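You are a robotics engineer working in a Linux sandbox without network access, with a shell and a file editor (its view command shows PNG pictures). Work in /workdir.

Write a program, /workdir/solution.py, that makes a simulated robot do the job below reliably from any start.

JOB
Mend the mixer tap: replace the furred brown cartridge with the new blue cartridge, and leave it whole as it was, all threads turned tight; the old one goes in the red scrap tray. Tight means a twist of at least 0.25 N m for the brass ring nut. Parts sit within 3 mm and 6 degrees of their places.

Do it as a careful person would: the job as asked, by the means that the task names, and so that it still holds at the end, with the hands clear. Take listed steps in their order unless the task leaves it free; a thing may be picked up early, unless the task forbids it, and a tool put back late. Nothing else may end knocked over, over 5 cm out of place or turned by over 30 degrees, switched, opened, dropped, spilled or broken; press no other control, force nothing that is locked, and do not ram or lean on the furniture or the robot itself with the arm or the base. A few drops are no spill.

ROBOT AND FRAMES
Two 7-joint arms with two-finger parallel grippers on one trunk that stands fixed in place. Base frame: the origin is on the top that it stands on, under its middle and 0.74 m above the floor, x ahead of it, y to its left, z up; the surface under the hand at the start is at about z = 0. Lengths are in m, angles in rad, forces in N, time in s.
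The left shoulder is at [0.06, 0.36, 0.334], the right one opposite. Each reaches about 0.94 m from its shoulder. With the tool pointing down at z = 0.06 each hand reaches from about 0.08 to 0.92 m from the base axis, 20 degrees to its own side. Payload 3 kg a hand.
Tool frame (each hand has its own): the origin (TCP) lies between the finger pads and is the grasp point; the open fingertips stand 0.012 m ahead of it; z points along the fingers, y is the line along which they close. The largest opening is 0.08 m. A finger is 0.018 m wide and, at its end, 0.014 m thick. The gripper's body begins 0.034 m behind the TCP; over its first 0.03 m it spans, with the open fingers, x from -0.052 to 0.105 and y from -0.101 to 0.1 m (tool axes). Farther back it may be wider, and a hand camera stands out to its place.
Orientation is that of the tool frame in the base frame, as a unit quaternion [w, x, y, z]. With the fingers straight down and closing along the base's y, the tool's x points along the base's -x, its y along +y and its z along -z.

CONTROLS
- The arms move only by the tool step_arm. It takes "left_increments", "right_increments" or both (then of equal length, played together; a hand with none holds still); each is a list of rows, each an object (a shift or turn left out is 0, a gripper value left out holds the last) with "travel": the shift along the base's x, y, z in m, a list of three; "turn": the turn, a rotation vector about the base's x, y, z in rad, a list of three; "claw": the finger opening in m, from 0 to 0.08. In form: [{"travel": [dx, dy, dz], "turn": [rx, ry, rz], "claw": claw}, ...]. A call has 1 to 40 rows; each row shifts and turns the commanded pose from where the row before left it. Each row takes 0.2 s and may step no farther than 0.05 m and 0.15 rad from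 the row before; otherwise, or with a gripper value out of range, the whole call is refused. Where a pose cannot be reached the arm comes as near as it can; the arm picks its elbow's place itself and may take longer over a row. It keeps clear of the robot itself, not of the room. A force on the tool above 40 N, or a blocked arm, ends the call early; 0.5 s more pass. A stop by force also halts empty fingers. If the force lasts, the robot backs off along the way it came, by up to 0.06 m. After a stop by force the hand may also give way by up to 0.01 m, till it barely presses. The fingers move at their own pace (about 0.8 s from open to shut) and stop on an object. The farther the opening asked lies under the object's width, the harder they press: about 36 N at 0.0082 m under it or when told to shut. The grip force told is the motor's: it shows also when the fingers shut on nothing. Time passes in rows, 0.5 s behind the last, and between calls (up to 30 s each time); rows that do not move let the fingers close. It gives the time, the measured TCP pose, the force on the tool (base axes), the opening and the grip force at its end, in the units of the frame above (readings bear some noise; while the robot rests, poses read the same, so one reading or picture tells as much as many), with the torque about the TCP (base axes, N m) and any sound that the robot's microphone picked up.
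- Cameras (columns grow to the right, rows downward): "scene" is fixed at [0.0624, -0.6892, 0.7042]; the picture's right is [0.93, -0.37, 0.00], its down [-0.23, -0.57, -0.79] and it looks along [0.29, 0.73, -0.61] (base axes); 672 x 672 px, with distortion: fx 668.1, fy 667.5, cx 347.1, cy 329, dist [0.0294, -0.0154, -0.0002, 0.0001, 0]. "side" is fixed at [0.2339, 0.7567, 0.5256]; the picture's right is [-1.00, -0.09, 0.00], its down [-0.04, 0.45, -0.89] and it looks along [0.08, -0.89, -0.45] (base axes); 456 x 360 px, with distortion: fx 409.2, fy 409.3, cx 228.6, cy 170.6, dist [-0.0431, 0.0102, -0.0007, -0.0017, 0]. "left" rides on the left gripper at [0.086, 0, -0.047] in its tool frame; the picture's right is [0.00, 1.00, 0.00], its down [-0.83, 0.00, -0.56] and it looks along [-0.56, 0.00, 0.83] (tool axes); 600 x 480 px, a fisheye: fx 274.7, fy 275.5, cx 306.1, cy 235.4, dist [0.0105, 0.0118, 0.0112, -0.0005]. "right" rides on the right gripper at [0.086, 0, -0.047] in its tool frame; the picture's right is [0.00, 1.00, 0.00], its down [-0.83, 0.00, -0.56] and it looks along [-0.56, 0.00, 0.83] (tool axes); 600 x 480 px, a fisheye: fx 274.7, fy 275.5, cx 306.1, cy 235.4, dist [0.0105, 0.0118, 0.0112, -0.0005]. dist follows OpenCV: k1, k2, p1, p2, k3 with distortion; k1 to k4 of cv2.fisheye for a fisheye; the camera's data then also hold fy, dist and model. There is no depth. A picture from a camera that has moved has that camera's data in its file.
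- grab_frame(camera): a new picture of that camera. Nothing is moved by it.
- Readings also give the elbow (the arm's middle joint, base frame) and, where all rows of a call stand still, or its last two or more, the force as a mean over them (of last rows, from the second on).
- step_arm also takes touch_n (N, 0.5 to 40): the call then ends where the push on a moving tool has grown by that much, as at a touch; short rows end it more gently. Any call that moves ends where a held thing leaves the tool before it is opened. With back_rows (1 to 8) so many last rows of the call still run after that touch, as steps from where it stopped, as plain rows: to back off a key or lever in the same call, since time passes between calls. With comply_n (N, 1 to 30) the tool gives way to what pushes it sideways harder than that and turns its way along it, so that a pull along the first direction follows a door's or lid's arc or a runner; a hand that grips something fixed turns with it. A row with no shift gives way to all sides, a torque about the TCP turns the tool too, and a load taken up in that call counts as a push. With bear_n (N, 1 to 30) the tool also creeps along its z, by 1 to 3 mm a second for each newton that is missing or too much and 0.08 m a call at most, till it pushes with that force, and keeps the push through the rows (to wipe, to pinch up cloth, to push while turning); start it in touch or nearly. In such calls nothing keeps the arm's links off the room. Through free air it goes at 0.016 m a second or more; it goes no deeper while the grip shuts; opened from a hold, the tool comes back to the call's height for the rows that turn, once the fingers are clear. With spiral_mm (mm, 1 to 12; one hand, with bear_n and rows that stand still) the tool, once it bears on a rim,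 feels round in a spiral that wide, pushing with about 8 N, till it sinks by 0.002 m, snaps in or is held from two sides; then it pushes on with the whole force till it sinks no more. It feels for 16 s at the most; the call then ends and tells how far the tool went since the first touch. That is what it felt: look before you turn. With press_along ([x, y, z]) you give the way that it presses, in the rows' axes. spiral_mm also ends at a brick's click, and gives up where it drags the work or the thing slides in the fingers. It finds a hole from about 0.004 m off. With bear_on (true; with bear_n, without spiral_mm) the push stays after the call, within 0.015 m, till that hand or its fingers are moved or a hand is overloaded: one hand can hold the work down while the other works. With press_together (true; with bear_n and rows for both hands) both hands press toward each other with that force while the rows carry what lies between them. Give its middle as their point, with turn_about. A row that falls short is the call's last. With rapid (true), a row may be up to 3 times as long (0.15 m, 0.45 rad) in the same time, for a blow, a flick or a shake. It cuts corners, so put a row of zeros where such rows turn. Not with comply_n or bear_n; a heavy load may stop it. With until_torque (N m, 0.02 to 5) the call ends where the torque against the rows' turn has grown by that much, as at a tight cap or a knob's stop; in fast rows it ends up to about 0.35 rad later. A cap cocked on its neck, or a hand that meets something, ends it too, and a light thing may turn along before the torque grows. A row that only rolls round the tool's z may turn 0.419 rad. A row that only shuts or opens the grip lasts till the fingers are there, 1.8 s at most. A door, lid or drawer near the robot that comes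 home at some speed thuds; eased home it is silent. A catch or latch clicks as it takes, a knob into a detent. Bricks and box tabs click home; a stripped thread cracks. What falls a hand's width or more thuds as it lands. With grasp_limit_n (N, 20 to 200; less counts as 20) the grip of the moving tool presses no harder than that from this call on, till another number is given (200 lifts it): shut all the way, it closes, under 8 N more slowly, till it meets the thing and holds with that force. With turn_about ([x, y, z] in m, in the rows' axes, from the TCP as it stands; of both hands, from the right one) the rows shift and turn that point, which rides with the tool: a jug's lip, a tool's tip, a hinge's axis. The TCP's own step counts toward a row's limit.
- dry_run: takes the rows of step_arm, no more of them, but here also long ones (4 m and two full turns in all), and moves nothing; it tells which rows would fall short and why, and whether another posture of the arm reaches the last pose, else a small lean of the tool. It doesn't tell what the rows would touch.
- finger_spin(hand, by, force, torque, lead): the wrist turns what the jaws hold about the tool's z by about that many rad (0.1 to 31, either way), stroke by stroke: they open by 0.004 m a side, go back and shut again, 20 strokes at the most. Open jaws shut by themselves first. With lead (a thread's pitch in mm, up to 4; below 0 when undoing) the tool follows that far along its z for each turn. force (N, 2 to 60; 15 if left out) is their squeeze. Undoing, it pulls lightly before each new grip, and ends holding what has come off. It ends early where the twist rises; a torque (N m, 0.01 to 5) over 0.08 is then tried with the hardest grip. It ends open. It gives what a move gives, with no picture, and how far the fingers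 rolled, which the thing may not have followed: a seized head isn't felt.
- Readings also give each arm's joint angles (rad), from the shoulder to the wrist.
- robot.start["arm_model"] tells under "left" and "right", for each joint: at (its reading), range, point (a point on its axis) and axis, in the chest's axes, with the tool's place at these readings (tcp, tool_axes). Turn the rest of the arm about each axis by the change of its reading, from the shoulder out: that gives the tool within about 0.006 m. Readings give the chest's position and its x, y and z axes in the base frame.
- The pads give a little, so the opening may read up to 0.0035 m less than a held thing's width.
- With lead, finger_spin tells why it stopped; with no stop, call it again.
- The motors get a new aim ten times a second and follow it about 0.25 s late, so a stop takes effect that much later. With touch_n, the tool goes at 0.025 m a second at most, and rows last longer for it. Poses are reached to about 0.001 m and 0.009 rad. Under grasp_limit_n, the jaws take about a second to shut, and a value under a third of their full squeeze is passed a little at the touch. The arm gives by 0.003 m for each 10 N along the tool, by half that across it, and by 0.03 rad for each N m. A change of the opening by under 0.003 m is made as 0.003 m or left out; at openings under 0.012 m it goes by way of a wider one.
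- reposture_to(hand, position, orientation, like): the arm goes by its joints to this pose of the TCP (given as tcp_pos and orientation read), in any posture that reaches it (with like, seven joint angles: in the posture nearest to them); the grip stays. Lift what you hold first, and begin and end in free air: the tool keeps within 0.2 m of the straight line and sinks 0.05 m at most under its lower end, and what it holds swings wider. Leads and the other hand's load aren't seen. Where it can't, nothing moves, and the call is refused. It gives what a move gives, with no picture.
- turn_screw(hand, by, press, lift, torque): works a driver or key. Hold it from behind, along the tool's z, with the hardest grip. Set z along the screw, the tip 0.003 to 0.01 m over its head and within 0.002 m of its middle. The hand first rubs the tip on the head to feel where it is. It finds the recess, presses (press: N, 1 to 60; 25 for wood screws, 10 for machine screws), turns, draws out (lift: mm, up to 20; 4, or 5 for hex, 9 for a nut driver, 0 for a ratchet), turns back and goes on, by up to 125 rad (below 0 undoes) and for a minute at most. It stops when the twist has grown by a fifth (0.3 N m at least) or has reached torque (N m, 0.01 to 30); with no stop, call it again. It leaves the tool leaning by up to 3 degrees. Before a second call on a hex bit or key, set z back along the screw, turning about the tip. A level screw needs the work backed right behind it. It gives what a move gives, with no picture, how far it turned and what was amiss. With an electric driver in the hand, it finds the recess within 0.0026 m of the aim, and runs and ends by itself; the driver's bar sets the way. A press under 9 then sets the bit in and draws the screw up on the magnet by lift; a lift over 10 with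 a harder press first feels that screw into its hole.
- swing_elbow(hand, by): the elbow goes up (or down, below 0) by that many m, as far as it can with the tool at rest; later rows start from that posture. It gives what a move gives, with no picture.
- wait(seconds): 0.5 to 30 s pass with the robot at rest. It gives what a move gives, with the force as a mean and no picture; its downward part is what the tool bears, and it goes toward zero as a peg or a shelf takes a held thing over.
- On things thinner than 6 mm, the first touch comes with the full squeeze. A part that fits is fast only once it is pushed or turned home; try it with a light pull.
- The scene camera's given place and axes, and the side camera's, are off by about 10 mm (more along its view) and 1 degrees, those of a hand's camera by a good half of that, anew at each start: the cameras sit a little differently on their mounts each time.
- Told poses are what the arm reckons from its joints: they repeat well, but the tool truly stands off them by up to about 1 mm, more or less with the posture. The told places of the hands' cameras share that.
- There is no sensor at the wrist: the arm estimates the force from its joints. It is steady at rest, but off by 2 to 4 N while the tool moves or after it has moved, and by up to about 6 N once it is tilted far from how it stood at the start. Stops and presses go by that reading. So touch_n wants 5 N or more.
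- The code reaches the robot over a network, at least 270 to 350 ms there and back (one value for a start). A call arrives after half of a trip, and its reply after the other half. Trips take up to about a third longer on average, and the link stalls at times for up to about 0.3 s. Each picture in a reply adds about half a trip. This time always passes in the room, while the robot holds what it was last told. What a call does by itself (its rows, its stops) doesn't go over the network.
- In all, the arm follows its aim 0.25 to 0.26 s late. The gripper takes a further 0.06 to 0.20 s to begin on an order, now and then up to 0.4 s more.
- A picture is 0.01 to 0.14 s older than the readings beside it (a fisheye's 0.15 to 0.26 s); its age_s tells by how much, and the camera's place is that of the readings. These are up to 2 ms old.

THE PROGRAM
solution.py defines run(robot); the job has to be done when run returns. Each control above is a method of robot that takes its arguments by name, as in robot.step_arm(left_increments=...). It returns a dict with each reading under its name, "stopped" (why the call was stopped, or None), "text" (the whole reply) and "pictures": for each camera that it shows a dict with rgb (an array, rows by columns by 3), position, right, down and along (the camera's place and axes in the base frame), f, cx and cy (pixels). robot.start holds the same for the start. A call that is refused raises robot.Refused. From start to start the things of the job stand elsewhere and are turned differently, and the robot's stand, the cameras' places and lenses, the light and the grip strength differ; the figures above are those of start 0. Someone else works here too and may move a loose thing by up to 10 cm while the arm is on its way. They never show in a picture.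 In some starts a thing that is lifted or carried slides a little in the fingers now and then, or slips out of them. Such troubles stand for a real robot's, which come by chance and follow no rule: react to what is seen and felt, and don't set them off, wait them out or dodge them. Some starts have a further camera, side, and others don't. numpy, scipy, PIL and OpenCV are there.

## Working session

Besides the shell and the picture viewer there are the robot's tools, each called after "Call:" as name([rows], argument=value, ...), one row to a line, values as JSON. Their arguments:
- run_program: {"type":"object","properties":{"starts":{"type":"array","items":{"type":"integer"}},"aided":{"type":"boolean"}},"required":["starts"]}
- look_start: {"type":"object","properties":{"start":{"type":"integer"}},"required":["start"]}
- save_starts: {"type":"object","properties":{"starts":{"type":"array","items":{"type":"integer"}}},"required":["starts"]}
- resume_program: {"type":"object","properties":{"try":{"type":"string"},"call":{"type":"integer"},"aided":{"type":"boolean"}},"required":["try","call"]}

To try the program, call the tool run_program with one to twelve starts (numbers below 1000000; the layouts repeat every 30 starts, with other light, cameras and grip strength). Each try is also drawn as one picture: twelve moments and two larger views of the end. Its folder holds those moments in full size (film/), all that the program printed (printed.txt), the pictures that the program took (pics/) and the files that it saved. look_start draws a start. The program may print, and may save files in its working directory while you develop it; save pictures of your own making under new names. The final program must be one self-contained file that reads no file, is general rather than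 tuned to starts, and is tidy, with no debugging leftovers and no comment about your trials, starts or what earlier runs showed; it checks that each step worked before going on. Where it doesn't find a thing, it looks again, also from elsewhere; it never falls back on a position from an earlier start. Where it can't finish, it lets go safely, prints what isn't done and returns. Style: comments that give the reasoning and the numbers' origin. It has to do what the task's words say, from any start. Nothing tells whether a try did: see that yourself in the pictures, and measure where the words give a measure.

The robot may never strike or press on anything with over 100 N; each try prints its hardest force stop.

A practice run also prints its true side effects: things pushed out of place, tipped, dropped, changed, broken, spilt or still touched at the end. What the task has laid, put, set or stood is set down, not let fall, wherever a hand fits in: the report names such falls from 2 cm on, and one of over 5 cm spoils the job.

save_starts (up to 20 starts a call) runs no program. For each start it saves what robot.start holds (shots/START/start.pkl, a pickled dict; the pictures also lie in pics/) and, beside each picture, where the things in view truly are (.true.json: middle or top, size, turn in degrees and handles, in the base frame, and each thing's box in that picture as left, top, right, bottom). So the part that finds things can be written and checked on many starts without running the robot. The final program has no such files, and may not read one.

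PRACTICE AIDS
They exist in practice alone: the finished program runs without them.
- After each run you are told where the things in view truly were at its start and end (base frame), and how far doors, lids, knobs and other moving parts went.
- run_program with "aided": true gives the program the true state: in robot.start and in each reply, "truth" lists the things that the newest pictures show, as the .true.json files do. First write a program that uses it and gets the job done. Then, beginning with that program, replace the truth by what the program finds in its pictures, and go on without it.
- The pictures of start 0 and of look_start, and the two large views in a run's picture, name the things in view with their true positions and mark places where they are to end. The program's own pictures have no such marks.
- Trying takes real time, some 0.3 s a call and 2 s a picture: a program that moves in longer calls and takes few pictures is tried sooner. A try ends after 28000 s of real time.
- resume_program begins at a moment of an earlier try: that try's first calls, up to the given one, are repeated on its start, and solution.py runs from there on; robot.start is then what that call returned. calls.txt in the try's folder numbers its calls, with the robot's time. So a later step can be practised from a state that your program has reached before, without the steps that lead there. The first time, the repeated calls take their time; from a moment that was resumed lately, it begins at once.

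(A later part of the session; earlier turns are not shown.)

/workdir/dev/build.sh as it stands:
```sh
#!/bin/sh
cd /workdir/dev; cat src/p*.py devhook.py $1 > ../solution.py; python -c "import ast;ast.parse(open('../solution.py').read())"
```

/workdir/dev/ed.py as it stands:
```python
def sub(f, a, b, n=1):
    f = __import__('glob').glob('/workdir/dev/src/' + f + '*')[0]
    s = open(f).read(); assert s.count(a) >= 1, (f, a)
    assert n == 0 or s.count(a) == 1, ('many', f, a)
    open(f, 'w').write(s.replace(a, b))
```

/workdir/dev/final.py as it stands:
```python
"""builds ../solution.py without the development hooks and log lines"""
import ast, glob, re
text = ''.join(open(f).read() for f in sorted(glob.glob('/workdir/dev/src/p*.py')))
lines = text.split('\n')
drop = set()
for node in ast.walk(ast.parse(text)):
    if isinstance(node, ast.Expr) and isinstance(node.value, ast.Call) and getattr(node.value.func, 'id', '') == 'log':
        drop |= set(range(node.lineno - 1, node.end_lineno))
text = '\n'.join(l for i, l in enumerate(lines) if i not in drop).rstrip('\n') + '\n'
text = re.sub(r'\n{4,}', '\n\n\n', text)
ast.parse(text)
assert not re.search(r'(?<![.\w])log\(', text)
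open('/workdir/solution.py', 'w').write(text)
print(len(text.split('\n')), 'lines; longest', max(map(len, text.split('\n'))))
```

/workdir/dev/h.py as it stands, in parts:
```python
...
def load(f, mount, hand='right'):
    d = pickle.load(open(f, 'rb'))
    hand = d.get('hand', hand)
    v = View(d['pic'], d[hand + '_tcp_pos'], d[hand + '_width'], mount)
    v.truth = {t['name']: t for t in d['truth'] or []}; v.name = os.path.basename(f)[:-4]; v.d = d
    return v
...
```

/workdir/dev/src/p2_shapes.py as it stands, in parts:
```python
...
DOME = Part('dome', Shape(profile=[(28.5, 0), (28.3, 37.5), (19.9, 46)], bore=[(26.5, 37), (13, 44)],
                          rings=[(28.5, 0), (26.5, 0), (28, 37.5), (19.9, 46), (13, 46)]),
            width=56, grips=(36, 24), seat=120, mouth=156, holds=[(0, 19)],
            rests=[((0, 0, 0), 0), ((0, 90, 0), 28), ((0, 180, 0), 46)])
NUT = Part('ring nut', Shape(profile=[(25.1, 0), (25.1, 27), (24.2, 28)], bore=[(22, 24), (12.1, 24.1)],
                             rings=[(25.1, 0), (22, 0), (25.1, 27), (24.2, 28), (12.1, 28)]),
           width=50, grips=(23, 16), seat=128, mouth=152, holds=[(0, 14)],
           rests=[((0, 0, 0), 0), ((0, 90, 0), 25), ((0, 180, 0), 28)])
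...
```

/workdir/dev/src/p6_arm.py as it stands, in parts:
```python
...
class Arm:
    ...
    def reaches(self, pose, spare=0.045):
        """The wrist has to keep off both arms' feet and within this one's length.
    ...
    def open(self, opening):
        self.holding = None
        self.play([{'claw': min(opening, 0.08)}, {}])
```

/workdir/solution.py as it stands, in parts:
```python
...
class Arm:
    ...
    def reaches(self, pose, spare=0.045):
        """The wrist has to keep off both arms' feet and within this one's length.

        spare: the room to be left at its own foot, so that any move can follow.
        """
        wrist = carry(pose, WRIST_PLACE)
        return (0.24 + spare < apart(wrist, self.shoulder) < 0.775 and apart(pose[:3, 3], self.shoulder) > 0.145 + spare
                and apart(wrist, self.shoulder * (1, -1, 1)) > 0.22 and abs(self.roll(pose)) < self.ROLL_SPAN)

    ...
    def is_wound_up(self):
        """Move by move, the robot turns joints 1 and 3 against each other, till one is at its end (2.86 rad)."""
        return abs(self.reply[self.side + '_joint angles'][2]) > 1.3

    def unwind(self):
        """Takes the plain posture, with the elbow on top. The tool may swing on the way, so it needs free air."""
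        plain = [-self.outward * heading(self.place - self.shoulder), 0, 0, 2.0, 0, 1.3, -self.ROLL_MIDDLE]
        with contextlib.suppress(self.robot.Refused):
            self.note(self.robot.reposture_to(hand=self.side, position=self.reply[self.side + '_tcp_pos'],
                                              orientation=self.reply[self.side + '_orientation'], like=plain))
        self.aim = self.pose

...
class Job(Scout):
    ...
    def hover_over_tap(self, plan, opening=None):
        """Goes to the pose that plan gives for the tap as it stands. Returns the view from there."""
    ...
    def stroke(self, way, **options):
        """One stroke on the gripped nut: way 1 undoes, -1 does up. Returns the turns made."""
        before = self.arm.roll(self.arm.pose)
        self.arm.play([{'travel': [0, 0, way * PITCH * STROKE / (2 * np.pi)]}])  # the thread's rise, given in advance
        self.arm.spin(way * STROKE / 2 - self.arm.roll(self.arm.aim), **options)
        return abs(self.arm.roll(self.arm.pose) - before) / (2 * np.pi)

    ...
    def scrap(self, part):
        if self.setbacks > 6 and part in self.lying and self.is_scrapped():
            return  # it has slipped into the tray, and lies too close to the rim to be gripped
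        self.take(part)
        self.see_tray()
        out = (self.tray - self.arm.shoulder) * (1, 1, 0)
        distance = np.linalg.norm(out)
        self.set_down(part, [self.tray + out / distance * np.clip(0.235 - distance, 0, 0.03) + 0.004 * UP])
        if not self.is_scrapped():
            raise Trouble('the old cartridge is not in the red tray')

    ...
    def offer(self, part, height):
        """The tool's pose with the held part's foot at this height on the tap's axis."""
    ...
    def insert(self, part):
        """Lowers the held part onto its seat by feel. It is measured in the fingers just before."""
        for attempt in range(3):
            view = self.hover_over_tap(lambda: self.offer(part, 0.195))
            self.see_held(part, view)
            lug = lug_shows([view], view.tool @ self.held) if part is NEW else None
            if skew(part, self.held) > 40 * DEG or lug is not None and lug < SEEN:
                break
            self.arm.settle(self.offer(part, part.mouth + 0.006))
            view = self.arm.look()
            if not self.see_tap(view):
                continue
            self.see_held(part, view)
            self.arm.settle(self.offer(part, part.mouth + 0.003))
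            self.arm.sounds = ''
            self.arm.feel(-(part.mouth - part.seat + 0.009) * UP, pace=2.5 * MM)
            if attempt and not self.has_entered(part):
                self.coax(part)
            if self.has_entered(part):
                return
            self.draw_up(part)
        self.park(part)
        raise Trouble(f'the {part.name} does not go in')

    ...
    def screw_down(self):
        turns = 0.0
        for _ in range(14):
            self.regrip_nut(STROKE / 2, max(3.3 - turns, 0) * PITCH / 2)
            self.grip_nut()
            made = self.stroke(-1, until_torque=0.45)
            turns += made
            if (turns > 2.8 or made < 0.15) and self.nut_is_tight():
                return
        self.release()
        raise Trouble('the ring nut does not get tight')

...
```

```bash
cd /workdir/dev; python - <<'EOF'
from ed import sub
sub('p6', """        \"\"\"The wrist has to keep off both arms' feet and within this one's length.
""", """        \"\"\"The wrist has to keep off both arms' feet and within this one's length; the limits are dry_run's.
""")
sub('p6', """        return abs(self.reply[self.side + '_joint angles'][2]) > 1.3
""", """        return abs(self.reply[self.side + '_joint angles'][2]) > 1.3  # one long move can add about as much again
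""")
sub('p6', """        plain = [-self.outward""", """        # Joint 1 points at the tool, joints 4 and 6 are bent about as in the arm's model, 7 is in its middle.
        plain = [-self.outward""")
sub('p8', """            made = self.stroke(-1, until_torque=0.45)
""", """            made = self.stroke(-1, until_torque=0.45)  # the 0.25 N m asked for, plus the reading's error in motion
""")
sub('p8', """        out = (self.tray - self.arm.shoulder) * (1, 1, 0)
""", """        # Nearer than 0.235 m to the shoulder the arm is in its own way, so the spot may lie 3 cm off the middle.
        out = (self.tray - self.arm.shoulder) * (1, 1, 0)
""")
sub('p8', """        for attempt in range(3):
            view = self.hover_over_tap(lambda: self.offer(part, 0.195))
""", """        for attempt in range(3):
            view = self.hover_over_tap(lambda: self.offer(part, 0.195))  # 13 mm over the fitted stem
""")
EOF
python final.py; cp ../solution.py /tmp/final_a.py
```

```text
2011 lines; longest 120
```

Call:
run_program(starts=[20,21,22,23,24,25,26,27,28,29])

```text
start 20: the program ran to its end; ended at 656 s after 387 calls; force stops 0; side effects: none; picture: runs/052_start20/film.png
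truly, at the start (base frame, m): spare mixer tap middle [0.245, -0.011, 0.069], turned -48.0 degrees; blue cartridge middle [0.346, 0.225, 0.039], turned -90.0 degrees; chrome dome middle [0.208, 0.029, 0.143], turned -48.0 degrees; chrome lever middle [0.233, 0.001, 0.18], turned -48.0 degrees; tap scrap top [0.381, -0.286, 0.004], turned -80.0 degrees; mixer tap leaflet middle [0.619, 0.171, 0.133], turned -91.0 degrees; white spares tray middle [0.348, 0.225, 0.007], turned -90.0 degrees
truly, at the end (base frame, m): spare mixer tap middle [0.245, -0.011, 0.069], turned -48.0 degrees; blue cartridge middle [0.207, 0.028, 0.147], turned -47.0 degrees; chrome dome middle [0.208, 0.029, 0.143], turned -66.0 degrees; chrome lever middle [0.234, 0.001, 0.18], turned -47.0 degrees; furred brown cartridge middle [0.381, -0.29, 0.039], turned -30.0 degrees; tap scrap top [0.381, -0.286, 0.004], turned -80.0 degrees; red scrap tray middle [0.381, -0.286, 0.013], turned -80.0 degrees; folded teal t-shirt middle [0.183, 0.771, 0.03], turned -89.0 degrees; folded teal t-shirt middle [0.189, 0.776, 0.01], turned -91.0 degrees
The tap is mended.

start 21: the program ran to its end; ended at 771 s after 424 calls; force stops 0; side effects: none; picture: runs/052_start21/film.png
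truly, at the start (base frame, m): spare mixer tap middle [0.266, -0.017, 0.069], turned -92.0 degrees; blue cartridge middle [0.246, 0.225, 0.039], turned -90.0 degrees; chrome dome middle [0.268, 0.038, 0.143], turned -92.0 degrees; chrome lever middle [0.267, 0.0, 0.18], turned -92.0 degrees; tap scrap top [0.271, -0.268, 0.004], turned -89.0 degrees; mixer tap leaflet middle [0.502, 0.1, 0.133], turned -92.0 degrees
truly, at the end (base frame, m): spare mixer tap middle [0.266, -0.017, 0.069], turned -92.0 degrees; blue cartridge middle [0.267, 0.038, 0.147], turned -92.0 degrees; chrome dome middle [0.268, 0.038, 0.143], turned -79.0 degrees; chrome lever middle [0.267, 0.0, 0.18], turned -92.0 degrees; furred brown cartridge middle [0.274, -0.269, 0.039], turned -79.0 degrees; tap scrap top [0.271, -0.268, 0.004], turned -89.0 degrees; red scrap tray middle [0.271, -0.268, 0.013], turned -89.0 degrees; folded teal t-shirt middle [0.083, 0.771, 0.03], turned -89.0 degrees; folded teal t-shirt middle [0.089, 0.776, 0.01], turned -91.0 degrees
Setback: the part slipped out of the fingers.
The tap is mended.

start 22: the program ran to its end; ended at 656 s after 384 calls; force stops 0; side effects: none; picture: runs/052_start22/film.png
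truly, at the start (base frame, m): spare mixer tap middle [0.277, 0.006, 0.069], turned -112.0 degrees; blue cartridge middle [0.296, 0.275, 0.039], turned -90.0 degrees; chrome dome middle [0.297, 0.057, 0.143], turned -112.0 degrees; chrome lever middle [0.283, 0.022, 0.18], turned -112.0 degrees; tap scrap top [0.328, -0.246, 0.004], turned -92.0 degrees; mixer tap leaflet middle [0.544, 0.22, 0.133], turned -93.0 degrees
truly, at the end (base frame, m): spare mixer tap middle [0.277, 0.006, 0.069], turned -112.0 degrees; blue cartridge middle [0.296, 0.058, 0.147], turned -112.0 degrees; chrome dome middle [0.297, 0.057, 0.143], turned -75.0 degrees; chrome lever middle [0.282, 0.022, 0.18], turned -113.0 degrees; furred brown cartridge middle [0.332, -0.245, 0.039], turned 30.0 degrees; tap scrap top [0.328, -0.246, 0.004], turned -92.0 degrees; red scrap tray middle [0.328, -0.246, 0.013], turned -92.0 degrees; folded teal t-shirt middle [0.133, 0.821, 0.03], turned -89.0 degrees; folded teal t-shirt middle [0.139, 0.826, 0.01], turned -91.0 degrees
Setback: the part slipped out of the fingers.
The tap is mended.

start 23: the program ran to its end; ended at 595 s after 370 calls; force stops 0; side effects: none; picture: runs/052_start23/film.png
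truly, at the start (base frame, m): spare mixer tap middle [0.36, -0.024, 0.069], turned -56.0 degrees; blue cartridge middle [0.346, 0.225, 0.039], turned -90.0 degrees; chrome dome middle [0.329, 0.021, 0.143], turned -56.0 degrees; chrome lever middle [0.351, -0.01, 0.18], turned -56.0 degrees; tap scrap top [0.335, -0.28, 0.004], turned -90.0 degrees; mixer tap leaflet middle [0.615, 0.231, 0.133], turned -92.0 degrees
truly, at the end (base frame, m): spare mixer tap middle [0.36, -0.024, 0.069], turned -55.0 degrees; blue cartridge middle [0.328, 0.02, 0.147], turned -55.0 degrees; chrome dome middle [0.329, 0.021, 0.143], turned -81.0 degrees; chrome lever middle [0.35, -0.011, 0.18], turned -56.0 degrees; furred brown cartridge middle [0.336, -0.281, 0.039], turned -31.0 degrees; tap scrap top [0.335, -0.28, 0.004], turned -90.0 degrees; red scrap tray middle [0.335, -0.28, 0.013], turned -90.0 degrees; folded teal t-shirt middle [0.183, 0.771, 0.03], turned -89.0 degrees; folded teal t-shirt middle [0.189, 0.776, 0.01], turned -91.0 degrees
The tap is mended.

start 24: the program ran to its end; ended at 620 s after 355 calls; force stops 0; side effects: none; picture: runs/052_start24/film.png
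truly, at the start (base frame, m): spare mixer tap middle [0.217, -0.087, 0.069], turned -86.0 degrees; blue cartridge middle [0.296, 0.175, 0.039], turned -90.0 degrees; chrome dome middle [0.213, -0.033, 0.143], turned -86.0 degrees; chrome lever middle [0.216, -0.071, 0.18], turned -86.0 degrees; tap scrap top [0.366, -0.342, 0.004], turned -116.0 degrees; mixer tap leaflet middle [0.541, 0.069, 0.133], turned -92.0 degrees; red scrap tray middle [0.366, -0.342, 0.013], turned -116.0 degrees
truly, at the end (base frame, m): spare mixer tap middle [0.217, -0.087, 0.069], turned -86.0 degrees; blue cartridge middle [0.212, -0.032, 0.147], turned -86.0 degrees; chrome dome middle [0.213, -0.033, 0.143], turned -70.0 degrees; chrome lever middle [0.216, -0.071, 0.18], turned -86.0 degrees; furred brown cartridge middle [0.365, -0.342, 0.039], turned -90.0 degrees; tap scrap top [0.366, -0.342, 0.004], turned -116.0 degrees; red scrap tray middle [0.366, -0.342, 0.013], turned -116.0 degrees; folded teal t-shirt middle [0.133, 0.721, 0.03], turned -89.0 degrees; folded teal t-shirt middle [0.139, 0.726, 0.01], turned -91.0 degrees
The tap is mended.

start 25: the program ran to its end; ended at 633 s after 372 calls; force stops 0; side effects: none; picture: runs/052_start25/film.png
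truly, at the start (base frame, m): spare mixer tap middle [0.237, 0.097, 0.069], turned -82.0 degrees; blue cartridge middle [0.296, 0.325, 0.039], turned -90.0 degrees; chrome dome middle [0.229, 0.151, 0.143], turned -82.0 degrees; chrome lever middle [0.235, 0.113, 0.18], turned -82.0 degrees; tap scrap top [0.29, -0.137, 0.004], turned -87.0 degrees; mixer tap leaflet middle [0.55, 0.332, 0.133], turned -99.0 degrees; white spares tray middle [0.298, 0.325, 0.007], turned -90.0 degrees
truly, at the end (base frame, m): spare mixer tap middle [0.237, 0.097, 0.069], turned -82.0 degrees; blue cartridge middle [0.227, 0.151, 0.147], turned -82.0 degrees; chrome dome middle [0.229, 0.151, 0.143], turned -64.0 degrees; chrome lever middle [0.235, 0.113, 0.18], turned -82.0 degrees; furred brown cartridge middle [0.291, -0.139, 0.039], turned 31.0 degrees; tap scrap top [0.29, -0.137, 0.004], turned -87.0 degrees; red scrap tray middle [0.29, -0.137, 0.013], turned -87.0 degrees; folded teal t-shirt middle [0.133, 0.871, 0.03], turned -89.0 degrees; folded teal t-shirt middle [0.139, 0.876, 0.01], turned -91.0 degrees
The tap is mended.

start 26: the program ran to its end; ended at 632 s after 364 calls; force stops 0; side effects: none; picture: runs/052_start26/film.png
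truly, at the start (base frame, m): spare mixer tap middle [0.271, -0.115, 0.069], turned -78.0 degrees; blue cartridge middle [0.346, 0.125, 0.039], turned -90.0 degrees; chrome dome middle [0.259, -0.062, 0.143], turned -78.0 degrees; chrome lever middle [0.267, -0.099, 0.18], turned -78.0 degrees; tap scrap top [0.386, -0.376, 0.004], turned -109.0 degrees; red scrap tray middle [0.386, -0.376, 0.013], turned -109.0 degrees; mixer tap leaflet middle [0.592, 0.105, 0.133], turned -81.0 degrees
truly, at the end (base frame, m): spare mixer tap middle [0.271, -0.115, 0.069], turned -78.0 degrees; blue cartridge middle [0.258, -0.061, 0.147], turned -77.0 degrees; chrome dome middle [0.259, -0.062, 0.143], turned -79.0 degrees; chrome lever middle [0.269, -0.098, 0.18], turned -76.0 degrees; furred brown cartridge middle [0.386, -0.378, 0.039], turned -59.0 degrees; tap scrap top [0.386, -0.376, 0.004], turned -109.0 degrees; red scrap tray middle [0.386, -0.376, 0.013], turned -109.0 degrees; folded teal t-shirt middle [0.183, 0.671, 0.03], turned -89.0 degrees
The tap is mended.

start 27: the program ran to its end; ended at 663 s after 403 calls; force stops 0; side effects: none; picture: runs/052_start27/film.png
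truly, at the start (base frame, m): spare mixer tap middle [0.372, 0.094, 0.069], turned -101.0 degrees; blue cartridge middle [0.346, 0.325, 0.039], turned -90.0 degrees; chrome dome middle [0.382, 0.148, 0.143], turned -101.0 degrees; chrome lever middle [0.375, 0.111, 0.18], turned -101.0 degrees; tap scrap top [0.397, -0.164, 0.004], turned -104.0 degrees; mixer tap leaflet middle [0.603, 0.28, 0.133], turned -91.0 degrees; white spares tray middle [0.348, 0.325, 0.007], turned -90.0 degrees; red scrap tray middle [0.397, -0.164, 0.013], turned -104.0 degrees
truly, at the end (base frame, m): spare mixer tap middle [0.372, 0.094, 0.069], turned -101.0 degrees; blue cartridge middle [0.381, 0.148, 0.147], turned -101.0 degrees; chrome dome middle [0.382, 0.148, 0.143], turned -82.0 degrees; chrome lever middle [0.375, 0.111, 0.18], turned -101.0 degrees; furred brown cartridge middle [0.398, -0.165, 0.039], turned 30.0 degrees; tap scrap top [0.397, -0.164, 0.004], turned -104.0 degrees; red scrap tray middle [0.397, -0.164, 0.013], turned -104.0 degrees; folded teal t-shirt middle [0.183, 0.871, 0.03], turned -89.0 degrees; folded teal t-shirt middle [0.189, 0.876, 0.01], turned -91.0 degrees
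Setback: the part slipped out of the fingers.
The tap is mended.

start 28: the program ran to its end; ended at 626 s after 368 calls; force stops 0; side effects: none; picture: runs/052_start28/film.png
truly, at the start (base frame, m): spare mixer tap middle [0.292, 0.004, 0.069], turned -102.0 degrees; blue cartridge middle [0.246, 0.225, 0.039], turned -90.0 degrees; chrome dome middle [0.303, 0.057, 0.143], turned -102.0 degrees; chrome lever middle [0.296, 0.02, 0.18], turned -102.0 degrees; tap scrap top [0.238, -0.237, 0.004], turned -89.0 degrees; mixer tap leaflet middle [0.526, 0.177, 0.133], turned -88.0 degrees; white spares tray middle [0.248, 0.225, 0.007], turned -90.0 degrees
truly, at the end (base frame, m): spare mixer tap middle [0.292, 0.004, 0.069], turned -102.0 degrees; blue cartridge middle [0.302, 0.058, 0.147], turned -102.0 degrees; chrome dome middle [0.303, 0.057, 0.143], turned -76.0 degrees; chrome lever middle [0.296, 0.02, 0.18], turned -101.0 degrees; furred brown cartridge middle [0.256, -0.229, 0.039], turned 31.0 degrees; tap scrap top [0.238, -0.237, 0.004], turned -89.0 degrees; red scrap tray middle [0.238, -0.237, 0.013], turned -89.0 degrees; folded teal t-shirt middle [0.083, 0.771, 0.03], turned -89.0 degrees; folded teal t-shirt middle [0.089, 0.776, 0.01], turned -91.0 degrees
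The tap is mended.

start 29: the program ran to its end; ended at 592 s after 370 calls; force stops 0; side effects: none; picture: runs/052_start29/film.png
truly, at the start (base frame, m): spare mixer tap middle [0.223, 0.017, 0.069], turned -78.0 degrees; blue cartridge middle [0.296, 0.275, 0.039], turned -90.0 degrees; chrome dome middle [0.211, 0.07, 0.143], turned -78.0 degrees; chrome lever middle [0.219, 0.033, 0.18], turned -78.0 degrees; tap scrap top [0.285, -0.254, 0.004], turned -90.0 degrees; mixer tap leaflet middle [0.558, 0.244, 0.133], turned -92.0 degrees; white spares tray middle [0.298, 0.275, 0.007], turned -90.0 degrees
truly, at the end (base frame, m): spare mixer tap middle [0.223, 0.017, 0.069], turned -78.0 degrees; blue cartridge middle [0.209, 0.069, 0.147], turned -78.0 degrees; chrome dome middle [0.211, 0.07, 0.143], turned -64.0 degrees; chrome lever middle [0.219, 0.033, 0.18], turned -78.0 degrees; furred brown cartridge middle [0.283, -0.257, 0.039], turned -60.0 degrees; tap scrap top [0.285, -0.254, 0.004], turned -90.0 degrees; red scrap tray middle [0.285, -0.254, 0.013], turned -90.0 degrees; folded teal t-shirt middle [0.133, 0.821, 0.03], turned -89.0 degrees; folded teal t-shirt middle [0.139, 0.826, 0.01], turned -91.0 degrees
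The tap is mended.
```

View /workdir/runs/052_start21/film.png

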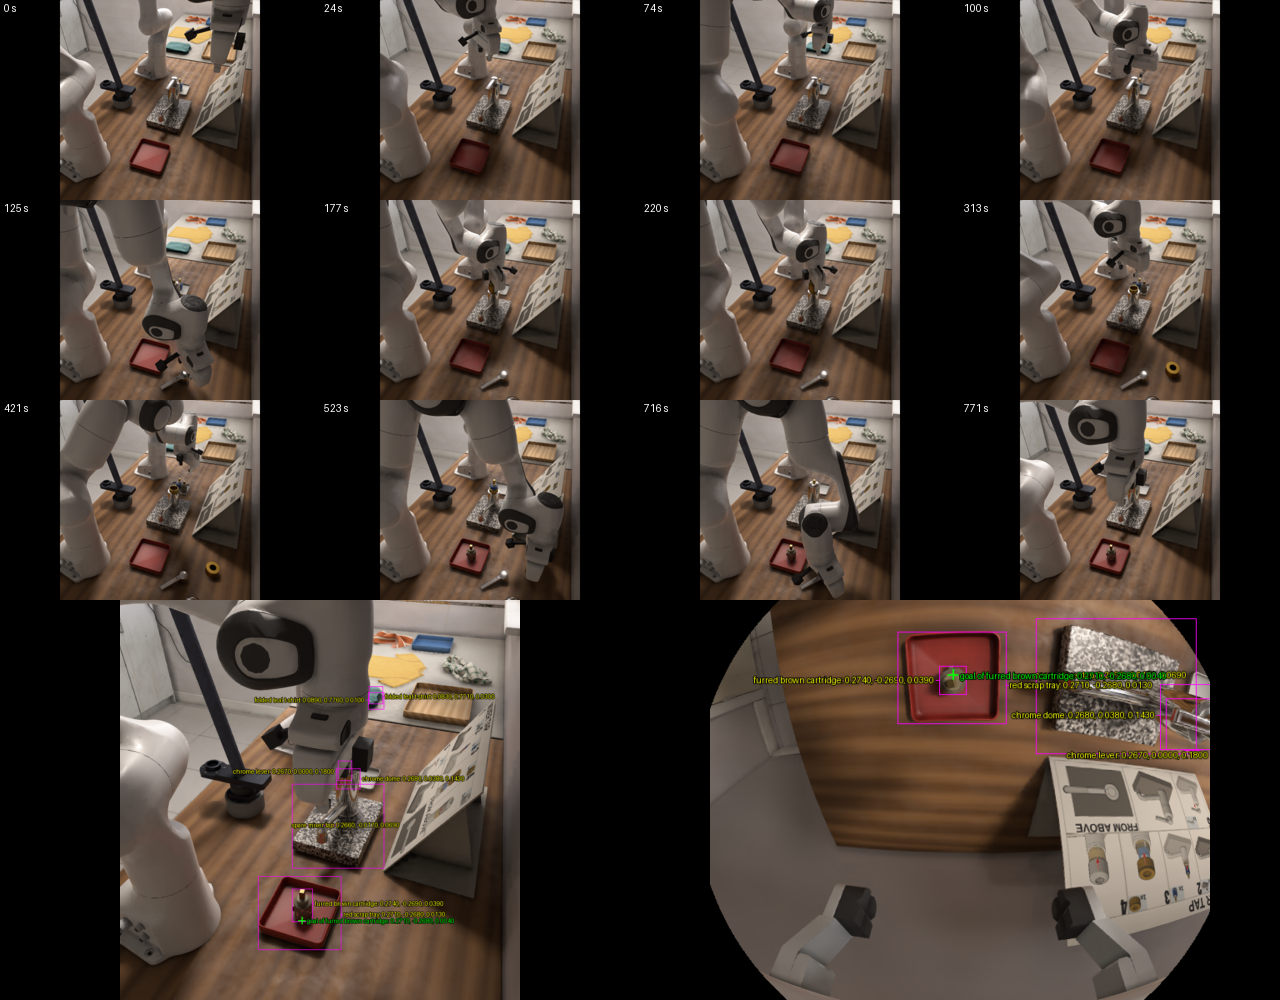

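```bash
cd /workdir/dev; ls /workdir/runs/052_start21 /workdir/runs/052_start21/pics | head -30; cat /workdir/runs/052_start21/printed.txt
```

```text
/workdir/runs/052_start21:
calls.txt
film
film.png
pics
printed.txt
solution.py

/workdir/runs/052_start21/pics:
000_left.json
000_left.png
000_right.json
000_right.png
000_scene.json
000_scene.png
000_side.json
000_side.png
007_right.json
007_right.png
012_right.json
012_right.png
017_right.json
017_right.png
022_right.json
022_right.png
026_right.json
026_right.png
031_right.json
031_right.png
036_right.json
Setback: the part slipped out of the fingers.
The tap is mended.
```

```bash
cd /workdir/dev; rm -rf /tmp/src_052; cp -r src /tmp/src_052; python - <<'EOF'
from ed import sub
sub('p8', """        \"\"\"The tool's pose with the held part's foot at this height on the tap's axis.\"\"\"
""", """        \"\"\"The tool's pose with the held part's foot at this height on the tap's axis, turned as it was there.\"\"\"
""")
sub('p8', """        if part.key is None:  # any way round will do
""", """        if part is NUT or part is DOME and not self.arm.reaches(tool):  # both are round, and fit in any turn
""")
EOF
sh build.sh d5.py; grep -n "def grasp_cost" -A22 src/p8*.py | tail -8
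```

```text
143-        return cost + 0.2 * abs(wrap(lean_and_yaw(tool)[1] - np.pi))
144-
145-    def best_grasp(self, part):
146-        """The best grasp of a loose part, or None if this arm can't get at it."""
147-        pose = self.lying[part]
148-        best = self.cheapest((self.grasp_cost(part, grasp), grasp.tool, grasp)
149-                             for grasp in itertools.chain(grasps(part, pose), rough_grasps(part, pose))
150-                             if self.arm.reaches(grasp.tool) and self.fits_in(grasp.tool, grasp.opening))
```

Call:
run_program(starts=[210,211,212,213,214,227], aided=true)

```text
start 210: the program ran to its end; ended at 740 s after 419 calls; force stops 0; side effects: none; picture: runs/053_start210/film.png
truly, at the start (base frame, m): spare mixer tap middle [0.251, -0.028, 0.069], turned -116.0 degrees; blue cartridge middle [0.246, 0.225, 0.039], turned -90.0 degrees; chrome dome middle [0.275, 0.021, 0.143], turned -116.0 degrees; chrome lever middle [0.258, -0.013, 0.18], turned -116.0 degrees; tap scrap top [0.246, -0.278, 0.004], turned -70.0 degrees; mixer tap leaflet middle [0.512, 0.168, 0.133], turned -84.0 degrees; red scrap tray middle [0.246, -0.278, 0.013], turned -70.0 degrees
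truly, at the end (base frame, m): spare mixer tap middle [0.251, -0.028, 0.069], turned -116.0 degrees; blue cartridge middle [0.274, 0.023, 0.147], turned -116.0 degrees; chrome dome middle [0.275, 0.021, 0.143], turned -121.0 degrees; chrome lever middle [0.259, -0.012, 0.18], turned -116.0 degrees; furred brown cartridge middle [0.275, -0.267, 0.039], turned 32.0 degrees; tap scrap top [0.246, -0.278, 0.004], turned -70.0 degrees; red scrap tray middle [0.246, -0.278, 0.013], turned -70.0 degrees; folded teal t-shirt middle [0.083, 0.771, 0.03], turned -89.0 degrees; folded teal t-shirt middle [0.089, 0.776, 0.01], turned -91.0 degrees
Setback: the ring nut is no longer where it was.
The tap is mended.

start 211: the program ran to its end; ended at 617 s after 366 calls; force stops 0; side effects: none; picture: runs/053_start211/film.png
truly, at the start (base frame, m): spare mixer tap middle [0.379, -0.044, 0.069], turned -81.0 degrees; blue cartridge middle [0.346, 0.225, 0.039], turned -90.0 degrees; chrome dome middle [0.37, 0.01, 0.143], turned -81.0 degrees; chrome lever middle [0.376, -0.027, 0.18], turned -81.0 degrees; tap scrap top [0.389, -0.286, 0.004], turned -84.0 degrees; mixer tap leaflet middle [0.622, 0.225, 0.133], turned -88.0 degrees; red scrap tray middle [0.389, -0.286, 0.013], turned -84.0 degrees
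truly, at the end (base frame, m): spare mixer tap middle [0.379, -0.044, 0.069], turned -81.0 degrees; blue cartridge middle [0.369, 0.01, 0.147], turned -81.0 degrees; chrome dome middle [0.37, 0.01, 0.143], turned -81.0 degrees; chrome lever middle [0.376, -0.027, 0.18], turned -81.0 degrees; furred brown cartridge middle [0.388, -0.288, 0.039], turned -60.0 degrees; tap scrap top [0.389, -0.286, 0.004], turned -84.0 degrees; red scrap tray middle [0.389, -0.286, 0.013], turned -84.0 degrees; folded teal t-shirt middle [0.183, 0.771, 0.03], turned -89.0 degrees; folded teal t-shirt middle [0.189, 0.776, 0.01], turned -91.0 degrees
The tap is mended.

start 212: the program ran to its end; ended at 727 s after 413 calls; force stops 0; side effects: none; picture: runs/053_start212/film.png
truly, at the start (base frame, m): spare mixer tap middle [0.3, 0.084, 0.069], turned -123.0 degrees; blue cartridge middle [0.346, 0.325, 0.039], turned -90.0 degrees; chrome dome middle [0.33, 0.13, 0.143], turned -123.0 degrees; chrome lever middle [0.309, 0.098, 0.18], turned -123.0 degrees; tap scrap top [0.374, -0.157, 0.004], turned -74.0 degrees; mixer tap leaflet middle [0.578, 0.217, 0.133], turned -86.0 degrees; red scrap tray middle [0.374, -0.157, 0.013], turned -74.0 degrees
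truly, at the end (base frame, m): spare mixer tap middle [0.3, 0.084, 0.069], turned -123.0 degrees; blue cartridge middle [0.329, 0.13, 0.147], turned -123.0 degrees; chrome dome middle [0.33, 0.13, 0.143], turned -122.0 degrees; chrome lever middle [0.309, 0.098, 0.18], turned -123.0 degrees; furred brown cartridge middle [0.374, -0.159, 0.039], turned 0.0 degrees; tap scrap top [0.374, -0.157, 0.004], turned -74.0 degrees; red scrap tray middle [0.374, -0.157, 0.013], turned -74.0 degrees; folded teal t-shirt middle [0.183, 0.871, 0.03], turned -89.0 degrees; folded teal t-shirt middle [0.189, 0.877, 0.01], turned -91.0 degrees
Setback: the ring nut is no longer where it was.
The tap is mended.

start 213: the program ran to its end; ended at 702 s after 401 calls; force stops 0; side effects: none; picture: runs/053_start213/film.png
truly, at the start (base frame, m): spare mixer tap middle [0.32, -0.04, 0.069], turned -102.0 degrees; blue cartridge middle [0.346, 0.225, 0.039], turned -90.0 degrees; chrome dome middle [0.331, 0.013, 0.143], turned -102.0 degrees; chrome lever middle [0.323, -0.024, 0.18], turned -102.0 degrees; tap scrap top [0.358, -0.288, 0.004], turned -125.0 degrees; mixer tap leaflet middle [0.589, 0.159, 0.133], turned -100.0 degrees; white spares tray middle [0.348, 0.225, 0.007], turned -90.0 degrees; red scrap tray middle [0.358, -0.288, 0.013], turned -125.0 degrees
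truly, at the end (base frame, m): spare mixer tap middle [0.32, -0.04, 0.069], turned -102.0 degrees; blue cartridge middle [0.33, 0.013, 0.147], turned -102.0 degrees; chrome dome middle [0.331, 0.013, 0.143], turned -105.0 degrees; chrome lever middle [0.323, -0.024, 0.18], turned -102.0 degrees; furred brown cartridge middle [0.359, -0.29, 0.039], turned 31.0 degrees; tap scrap top [0.358, -0.288, 0.004], turned -125.0 degrees; red scrap tray middle [0.358, -0.288, 0.013], turned -125.0 degrees; folded teal t-shirt middle [0.183, 0.771, 0.03], turned -89.0 degrees; folded teal t-shirt middle [0.189, 0.776, 0.01], turned -91.0 degrees
Setback: the part slipped out of the fingers.
The tap is mended.

start 214: the program ran to its end; ended at 611 s after 367 calls; force stops 0; side effects: none; picture: runs/053_start214/film.png
truly, at the start (base frame, m): spare mixer tap middle [0.38, 0.012, 0.069], turned -79.0 degrees; blue cartridge middle [0.346, 0.225, 0.039], turned -90.0 degrees; chrome dome middle [0.37, 0.066, 0.143], turned -79.0 degrees; chrome lever middle [0.377, 0.028, 0.18], turned -79.0 degrees; tap scrap top [0.362, -0.266, 0.004], turned -96.0 degrees; mixer tap leaflet middle [0.613, 0.21, 0.133], turned -85.0 degrees; white spares tray middle [0.348, 0.225, 0.007], turned -90.0 degrees
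truly, at the end (base frame, m): spare mixer tap middle [0.38, 0.012, 0.069], turned -79.0 degrees; blue cartridge middle [0.369, 0.065, 0.147], turned -80.0 degrees; chrome dome middle [0.37, 0.066, 0.143], turned -79.0 degrees; chrome lever middle [0.377, 0.028, 0.18], turned -80.0 degrees; furred brown cartridge middle [0.361, -0.267, 0.039], turned -60.0 degrees; tap scrap top [0.362, -0.266, 0.004], turned -96.0 degrees; red scrap tray middle [0.362, -0.266, 0.013], turned -96.0 degrees; folded teal t-shirt middle [0.183, 0.771, 0.03], turned -89.0 degrees; folded teal t-shirt middle [0.189, 0.776, 0.01], turned -91.0 degrees
The tap is mended.

start 227: the program ran to its end; ended at 643 s after 372 calls; force stops 0; side effects: none; picture: runs/053_start227/film.png
truly, at the start (base frame, m): spare mixer tap middle [0.272, -0.124, 0.069], turned -16.0 degrees; blue cartridge middle [0.296, 0.125, 0.039], turned -90.0 degrees; chrome dome middle [0.22, -0.11, 0.143], turned -16.0 degrees; chrome lever middle [0.256, -0.12, 0.18], turned -16.0 degrees; tap scrap top [0.349, -0.411, 0.004], turned -117.0 degrees; mixer tap leaflet middle [0.551, 0.093, 0.133], turned -84.0 degrees; red scrap tray middle [0.349, -0.411, 0.013], turned -117.0 degrees
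truly, at the end (base frame, m): spare mixer tap middle [0.272, -0.124, 0.069], turned -16.0 degrees; blue cartridge middle [0.219, -0.111, 0.147], turned -15.0 degrees; chrome dome middle [0.22, -0.11, 0.143], turned -21.0 degrees; chrome lever middle [0.256, -0.12, 0.18], turned -16.0 degrees; furred brown cartridge middle [0.349, -0.414, 0.039], turned -30.0 degrees; tap scrap top [0.349, -0.411, 0.004], turned -117.0 degrees; red scrap tray middle [0.349, -0.411, 0.013], turned -117.0 degrees
The tap is mended.
```

```bash
cd /workdir/dev; python - <<'EOF'
import pickle,glob,numpy as np
from scipy.spatial.transform import Rotation as R
for r in ('053_start210','053_start227','053_start213'):
    print(r)
    for f in sorted(glob.glob('/workdir/runs/%s/[0-9]*dome.pkl'%r)):
        d=pickle.load(open(f,'rb')); t={x['name']:x for x in d['truth']}.get('chrome dome')
        w,*q=d['right_orientation']; x=R.from_quat([*q,w]).as_matrix()[:,0]; y=np.degrees(np.arctan2(x[1],x[0]))
        if t: print('  ',f.split('/')[-1][:40].ljust(40), t['yaw'], 'tool %.1f'%y, 'rel %.1f'%((y-t['yaw']+180)%360-180))
EOF
for r in 053_start210 053_start212 051_start189; do grep -B8 "no longer" /workdir/runs/$r/log.txt | grep "^#" | cut -c1-160; done
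```

```text
053_start210
   015_pull_off-hover_over_tap_dome.pkl     -116.0 tool -176.3 rel -60.3
   016_park-set_down_dome.pkl               -125.0 tool -179.9 rel -54.9
   017_set_down-shake_off_dome.pkl          -125.0 tool 180.0 rel -55.0
   018_park-set_down_dome.pkl               -125.0 tool -179.9 rel -54.9
   046_fetch-look_over_dome.pkl             -125.0 tool 179.7 rel -55.3
   047_pick_up-come_up_to_dome.pkl          -125.0 tool 179.8 rel -55.2
   048_insert-hover_over_tap_dome.pkl       -122.0 tool -176.3 rel -54.3
   049_fit-insert_dome.pkl                  -122.0 tool -175.8 rel -53.8
   050_check_seat-hover_over_tap_dome.pkl   -121.0 tool -175.8 rel -54.8
053_start227
   016_pull_off-hover_over_tap_dome.pkl     -16.0 tool -75.5 rel -59.5
   017_park-set_down_dome.pkl               -120.0 tool -179.9 rel -59.9
   018_set_down-shake_off_dome.pkl          -121.0 tool 179.7 rel -59.3
   019_park-set_down_dome.pkl               -121.0 tool 179.7 rel -59.3
   038_fetch-look_over_dome.pkl             -121.0 tool 180.0 rel -59.0
   039_pick_up-come_up_to_dome.pkl          -121.0 tool 180.0 rel -59.0
   040_insert-hover_over_tap_dome.pkl       -20.0 tool -75.5 rel -55.5
   041_fit-insert_dome.pkl                  -20.0 tool -75.5 rel -55.5
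   042_check_seat-hover_over_tap_dome.pkl   -21.0 tool -75.5 rel -54.5
053_start213
   016_pull_off-hover_over_tap_dome.pkl     -102.0 tool -161.8 rel -59.8
   017_park-set_down_dome.pkl               -120.0 tool -179.9 rel -59.9
   018_set_down-shake_off_dome.pkl          -120.0 tool -179.9 rel -59.9
   019_park-set_down_dome.pkl               -120.0 tool -179.9 rel -59.9
   038_fetch-look_over_dome.pkl             -120.0 tool -179.8 rel -59.8
   039_pick_up-come_up_to_dome.pkl          -120.0 tool 179.7 rel -60.3
   040_insert-hover_over_tap_dome.pkl       -105.0 tool -161.6 rel -56.6
   041_fit-insert_dome.pkl                  -105.0 tool -161.6 rel -56.6
   042_check_seat-hover_over_tap_dome.pkl   -105.0 tool -161.2 rel -56.2
# see ring nut 0.45 at [ 0.491 -0.29   0.014] tilt 0 ERR [0.6 0.7 0. ]  truetilt 0
# cheapest (np.float64(0.0), 'tilt', 0)
# grasp right (np.float64(0.07200000000000001), False) skew 0
# see ring nut 0.01 at [ 0.493 -0.288  0.014] tilt 0 ERR [-27.2  54.    0. ]  truetilt 0
# TROUBLE the ring nut is no longer where it was
# see ring nut 0.42 at [ 0.559 -0.31   0.014] tilt 0 ERR [-0.2  0.   0. ]  truetilt 0
# cheapest (np.float64(0.0), 'tilt', 0)
# grasp right (np.float64(0.07200000000000001), False) skew 0
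# see ring nut 0.0 at [ 0.554 -0.305  0.014] tilt 0 ERR [61.1 40.7  0. ]  truetilt 0
# TROUBLE the ring nut is no longer where it was
# see ring nut 0.48 at [ 0.429 -0.38   0.014] tilt 0 ERR [-1.3  0.1  0. ]  truetilt 0
# cheapest (np.float64(0.0), 'tilt', 0)
# grasp right (np.float64(0.07200000000000001), False) skew 0
# see ring nut 0.01 at [ 0.428 -0.382  0.014] tilt 0 ERR [57.3 40.6  0. ]  truetilt 0
# TROUBLE the ring nut is no longer where it was
```

```bash
cd /workdir/dev; python final.py; cp ../solution.py /tmp/final_b.py; diff /tmp/final_a.py /tmp/final_b.py
```

```text
2011 lines; longest 120
1831c1831
<         """The tool's pose with the held part's foot at this height on the tap's axis."""
---
>         """The tool's pose with the held part's foot at this height on the tap's axis, turned as it was there."""
1834c1834
<         if part.key is None:  # any way round will do
---
>         if part is NUT or part is DOME and not self.arm.reaches(tool):  # both are round, and fit in any turn
```

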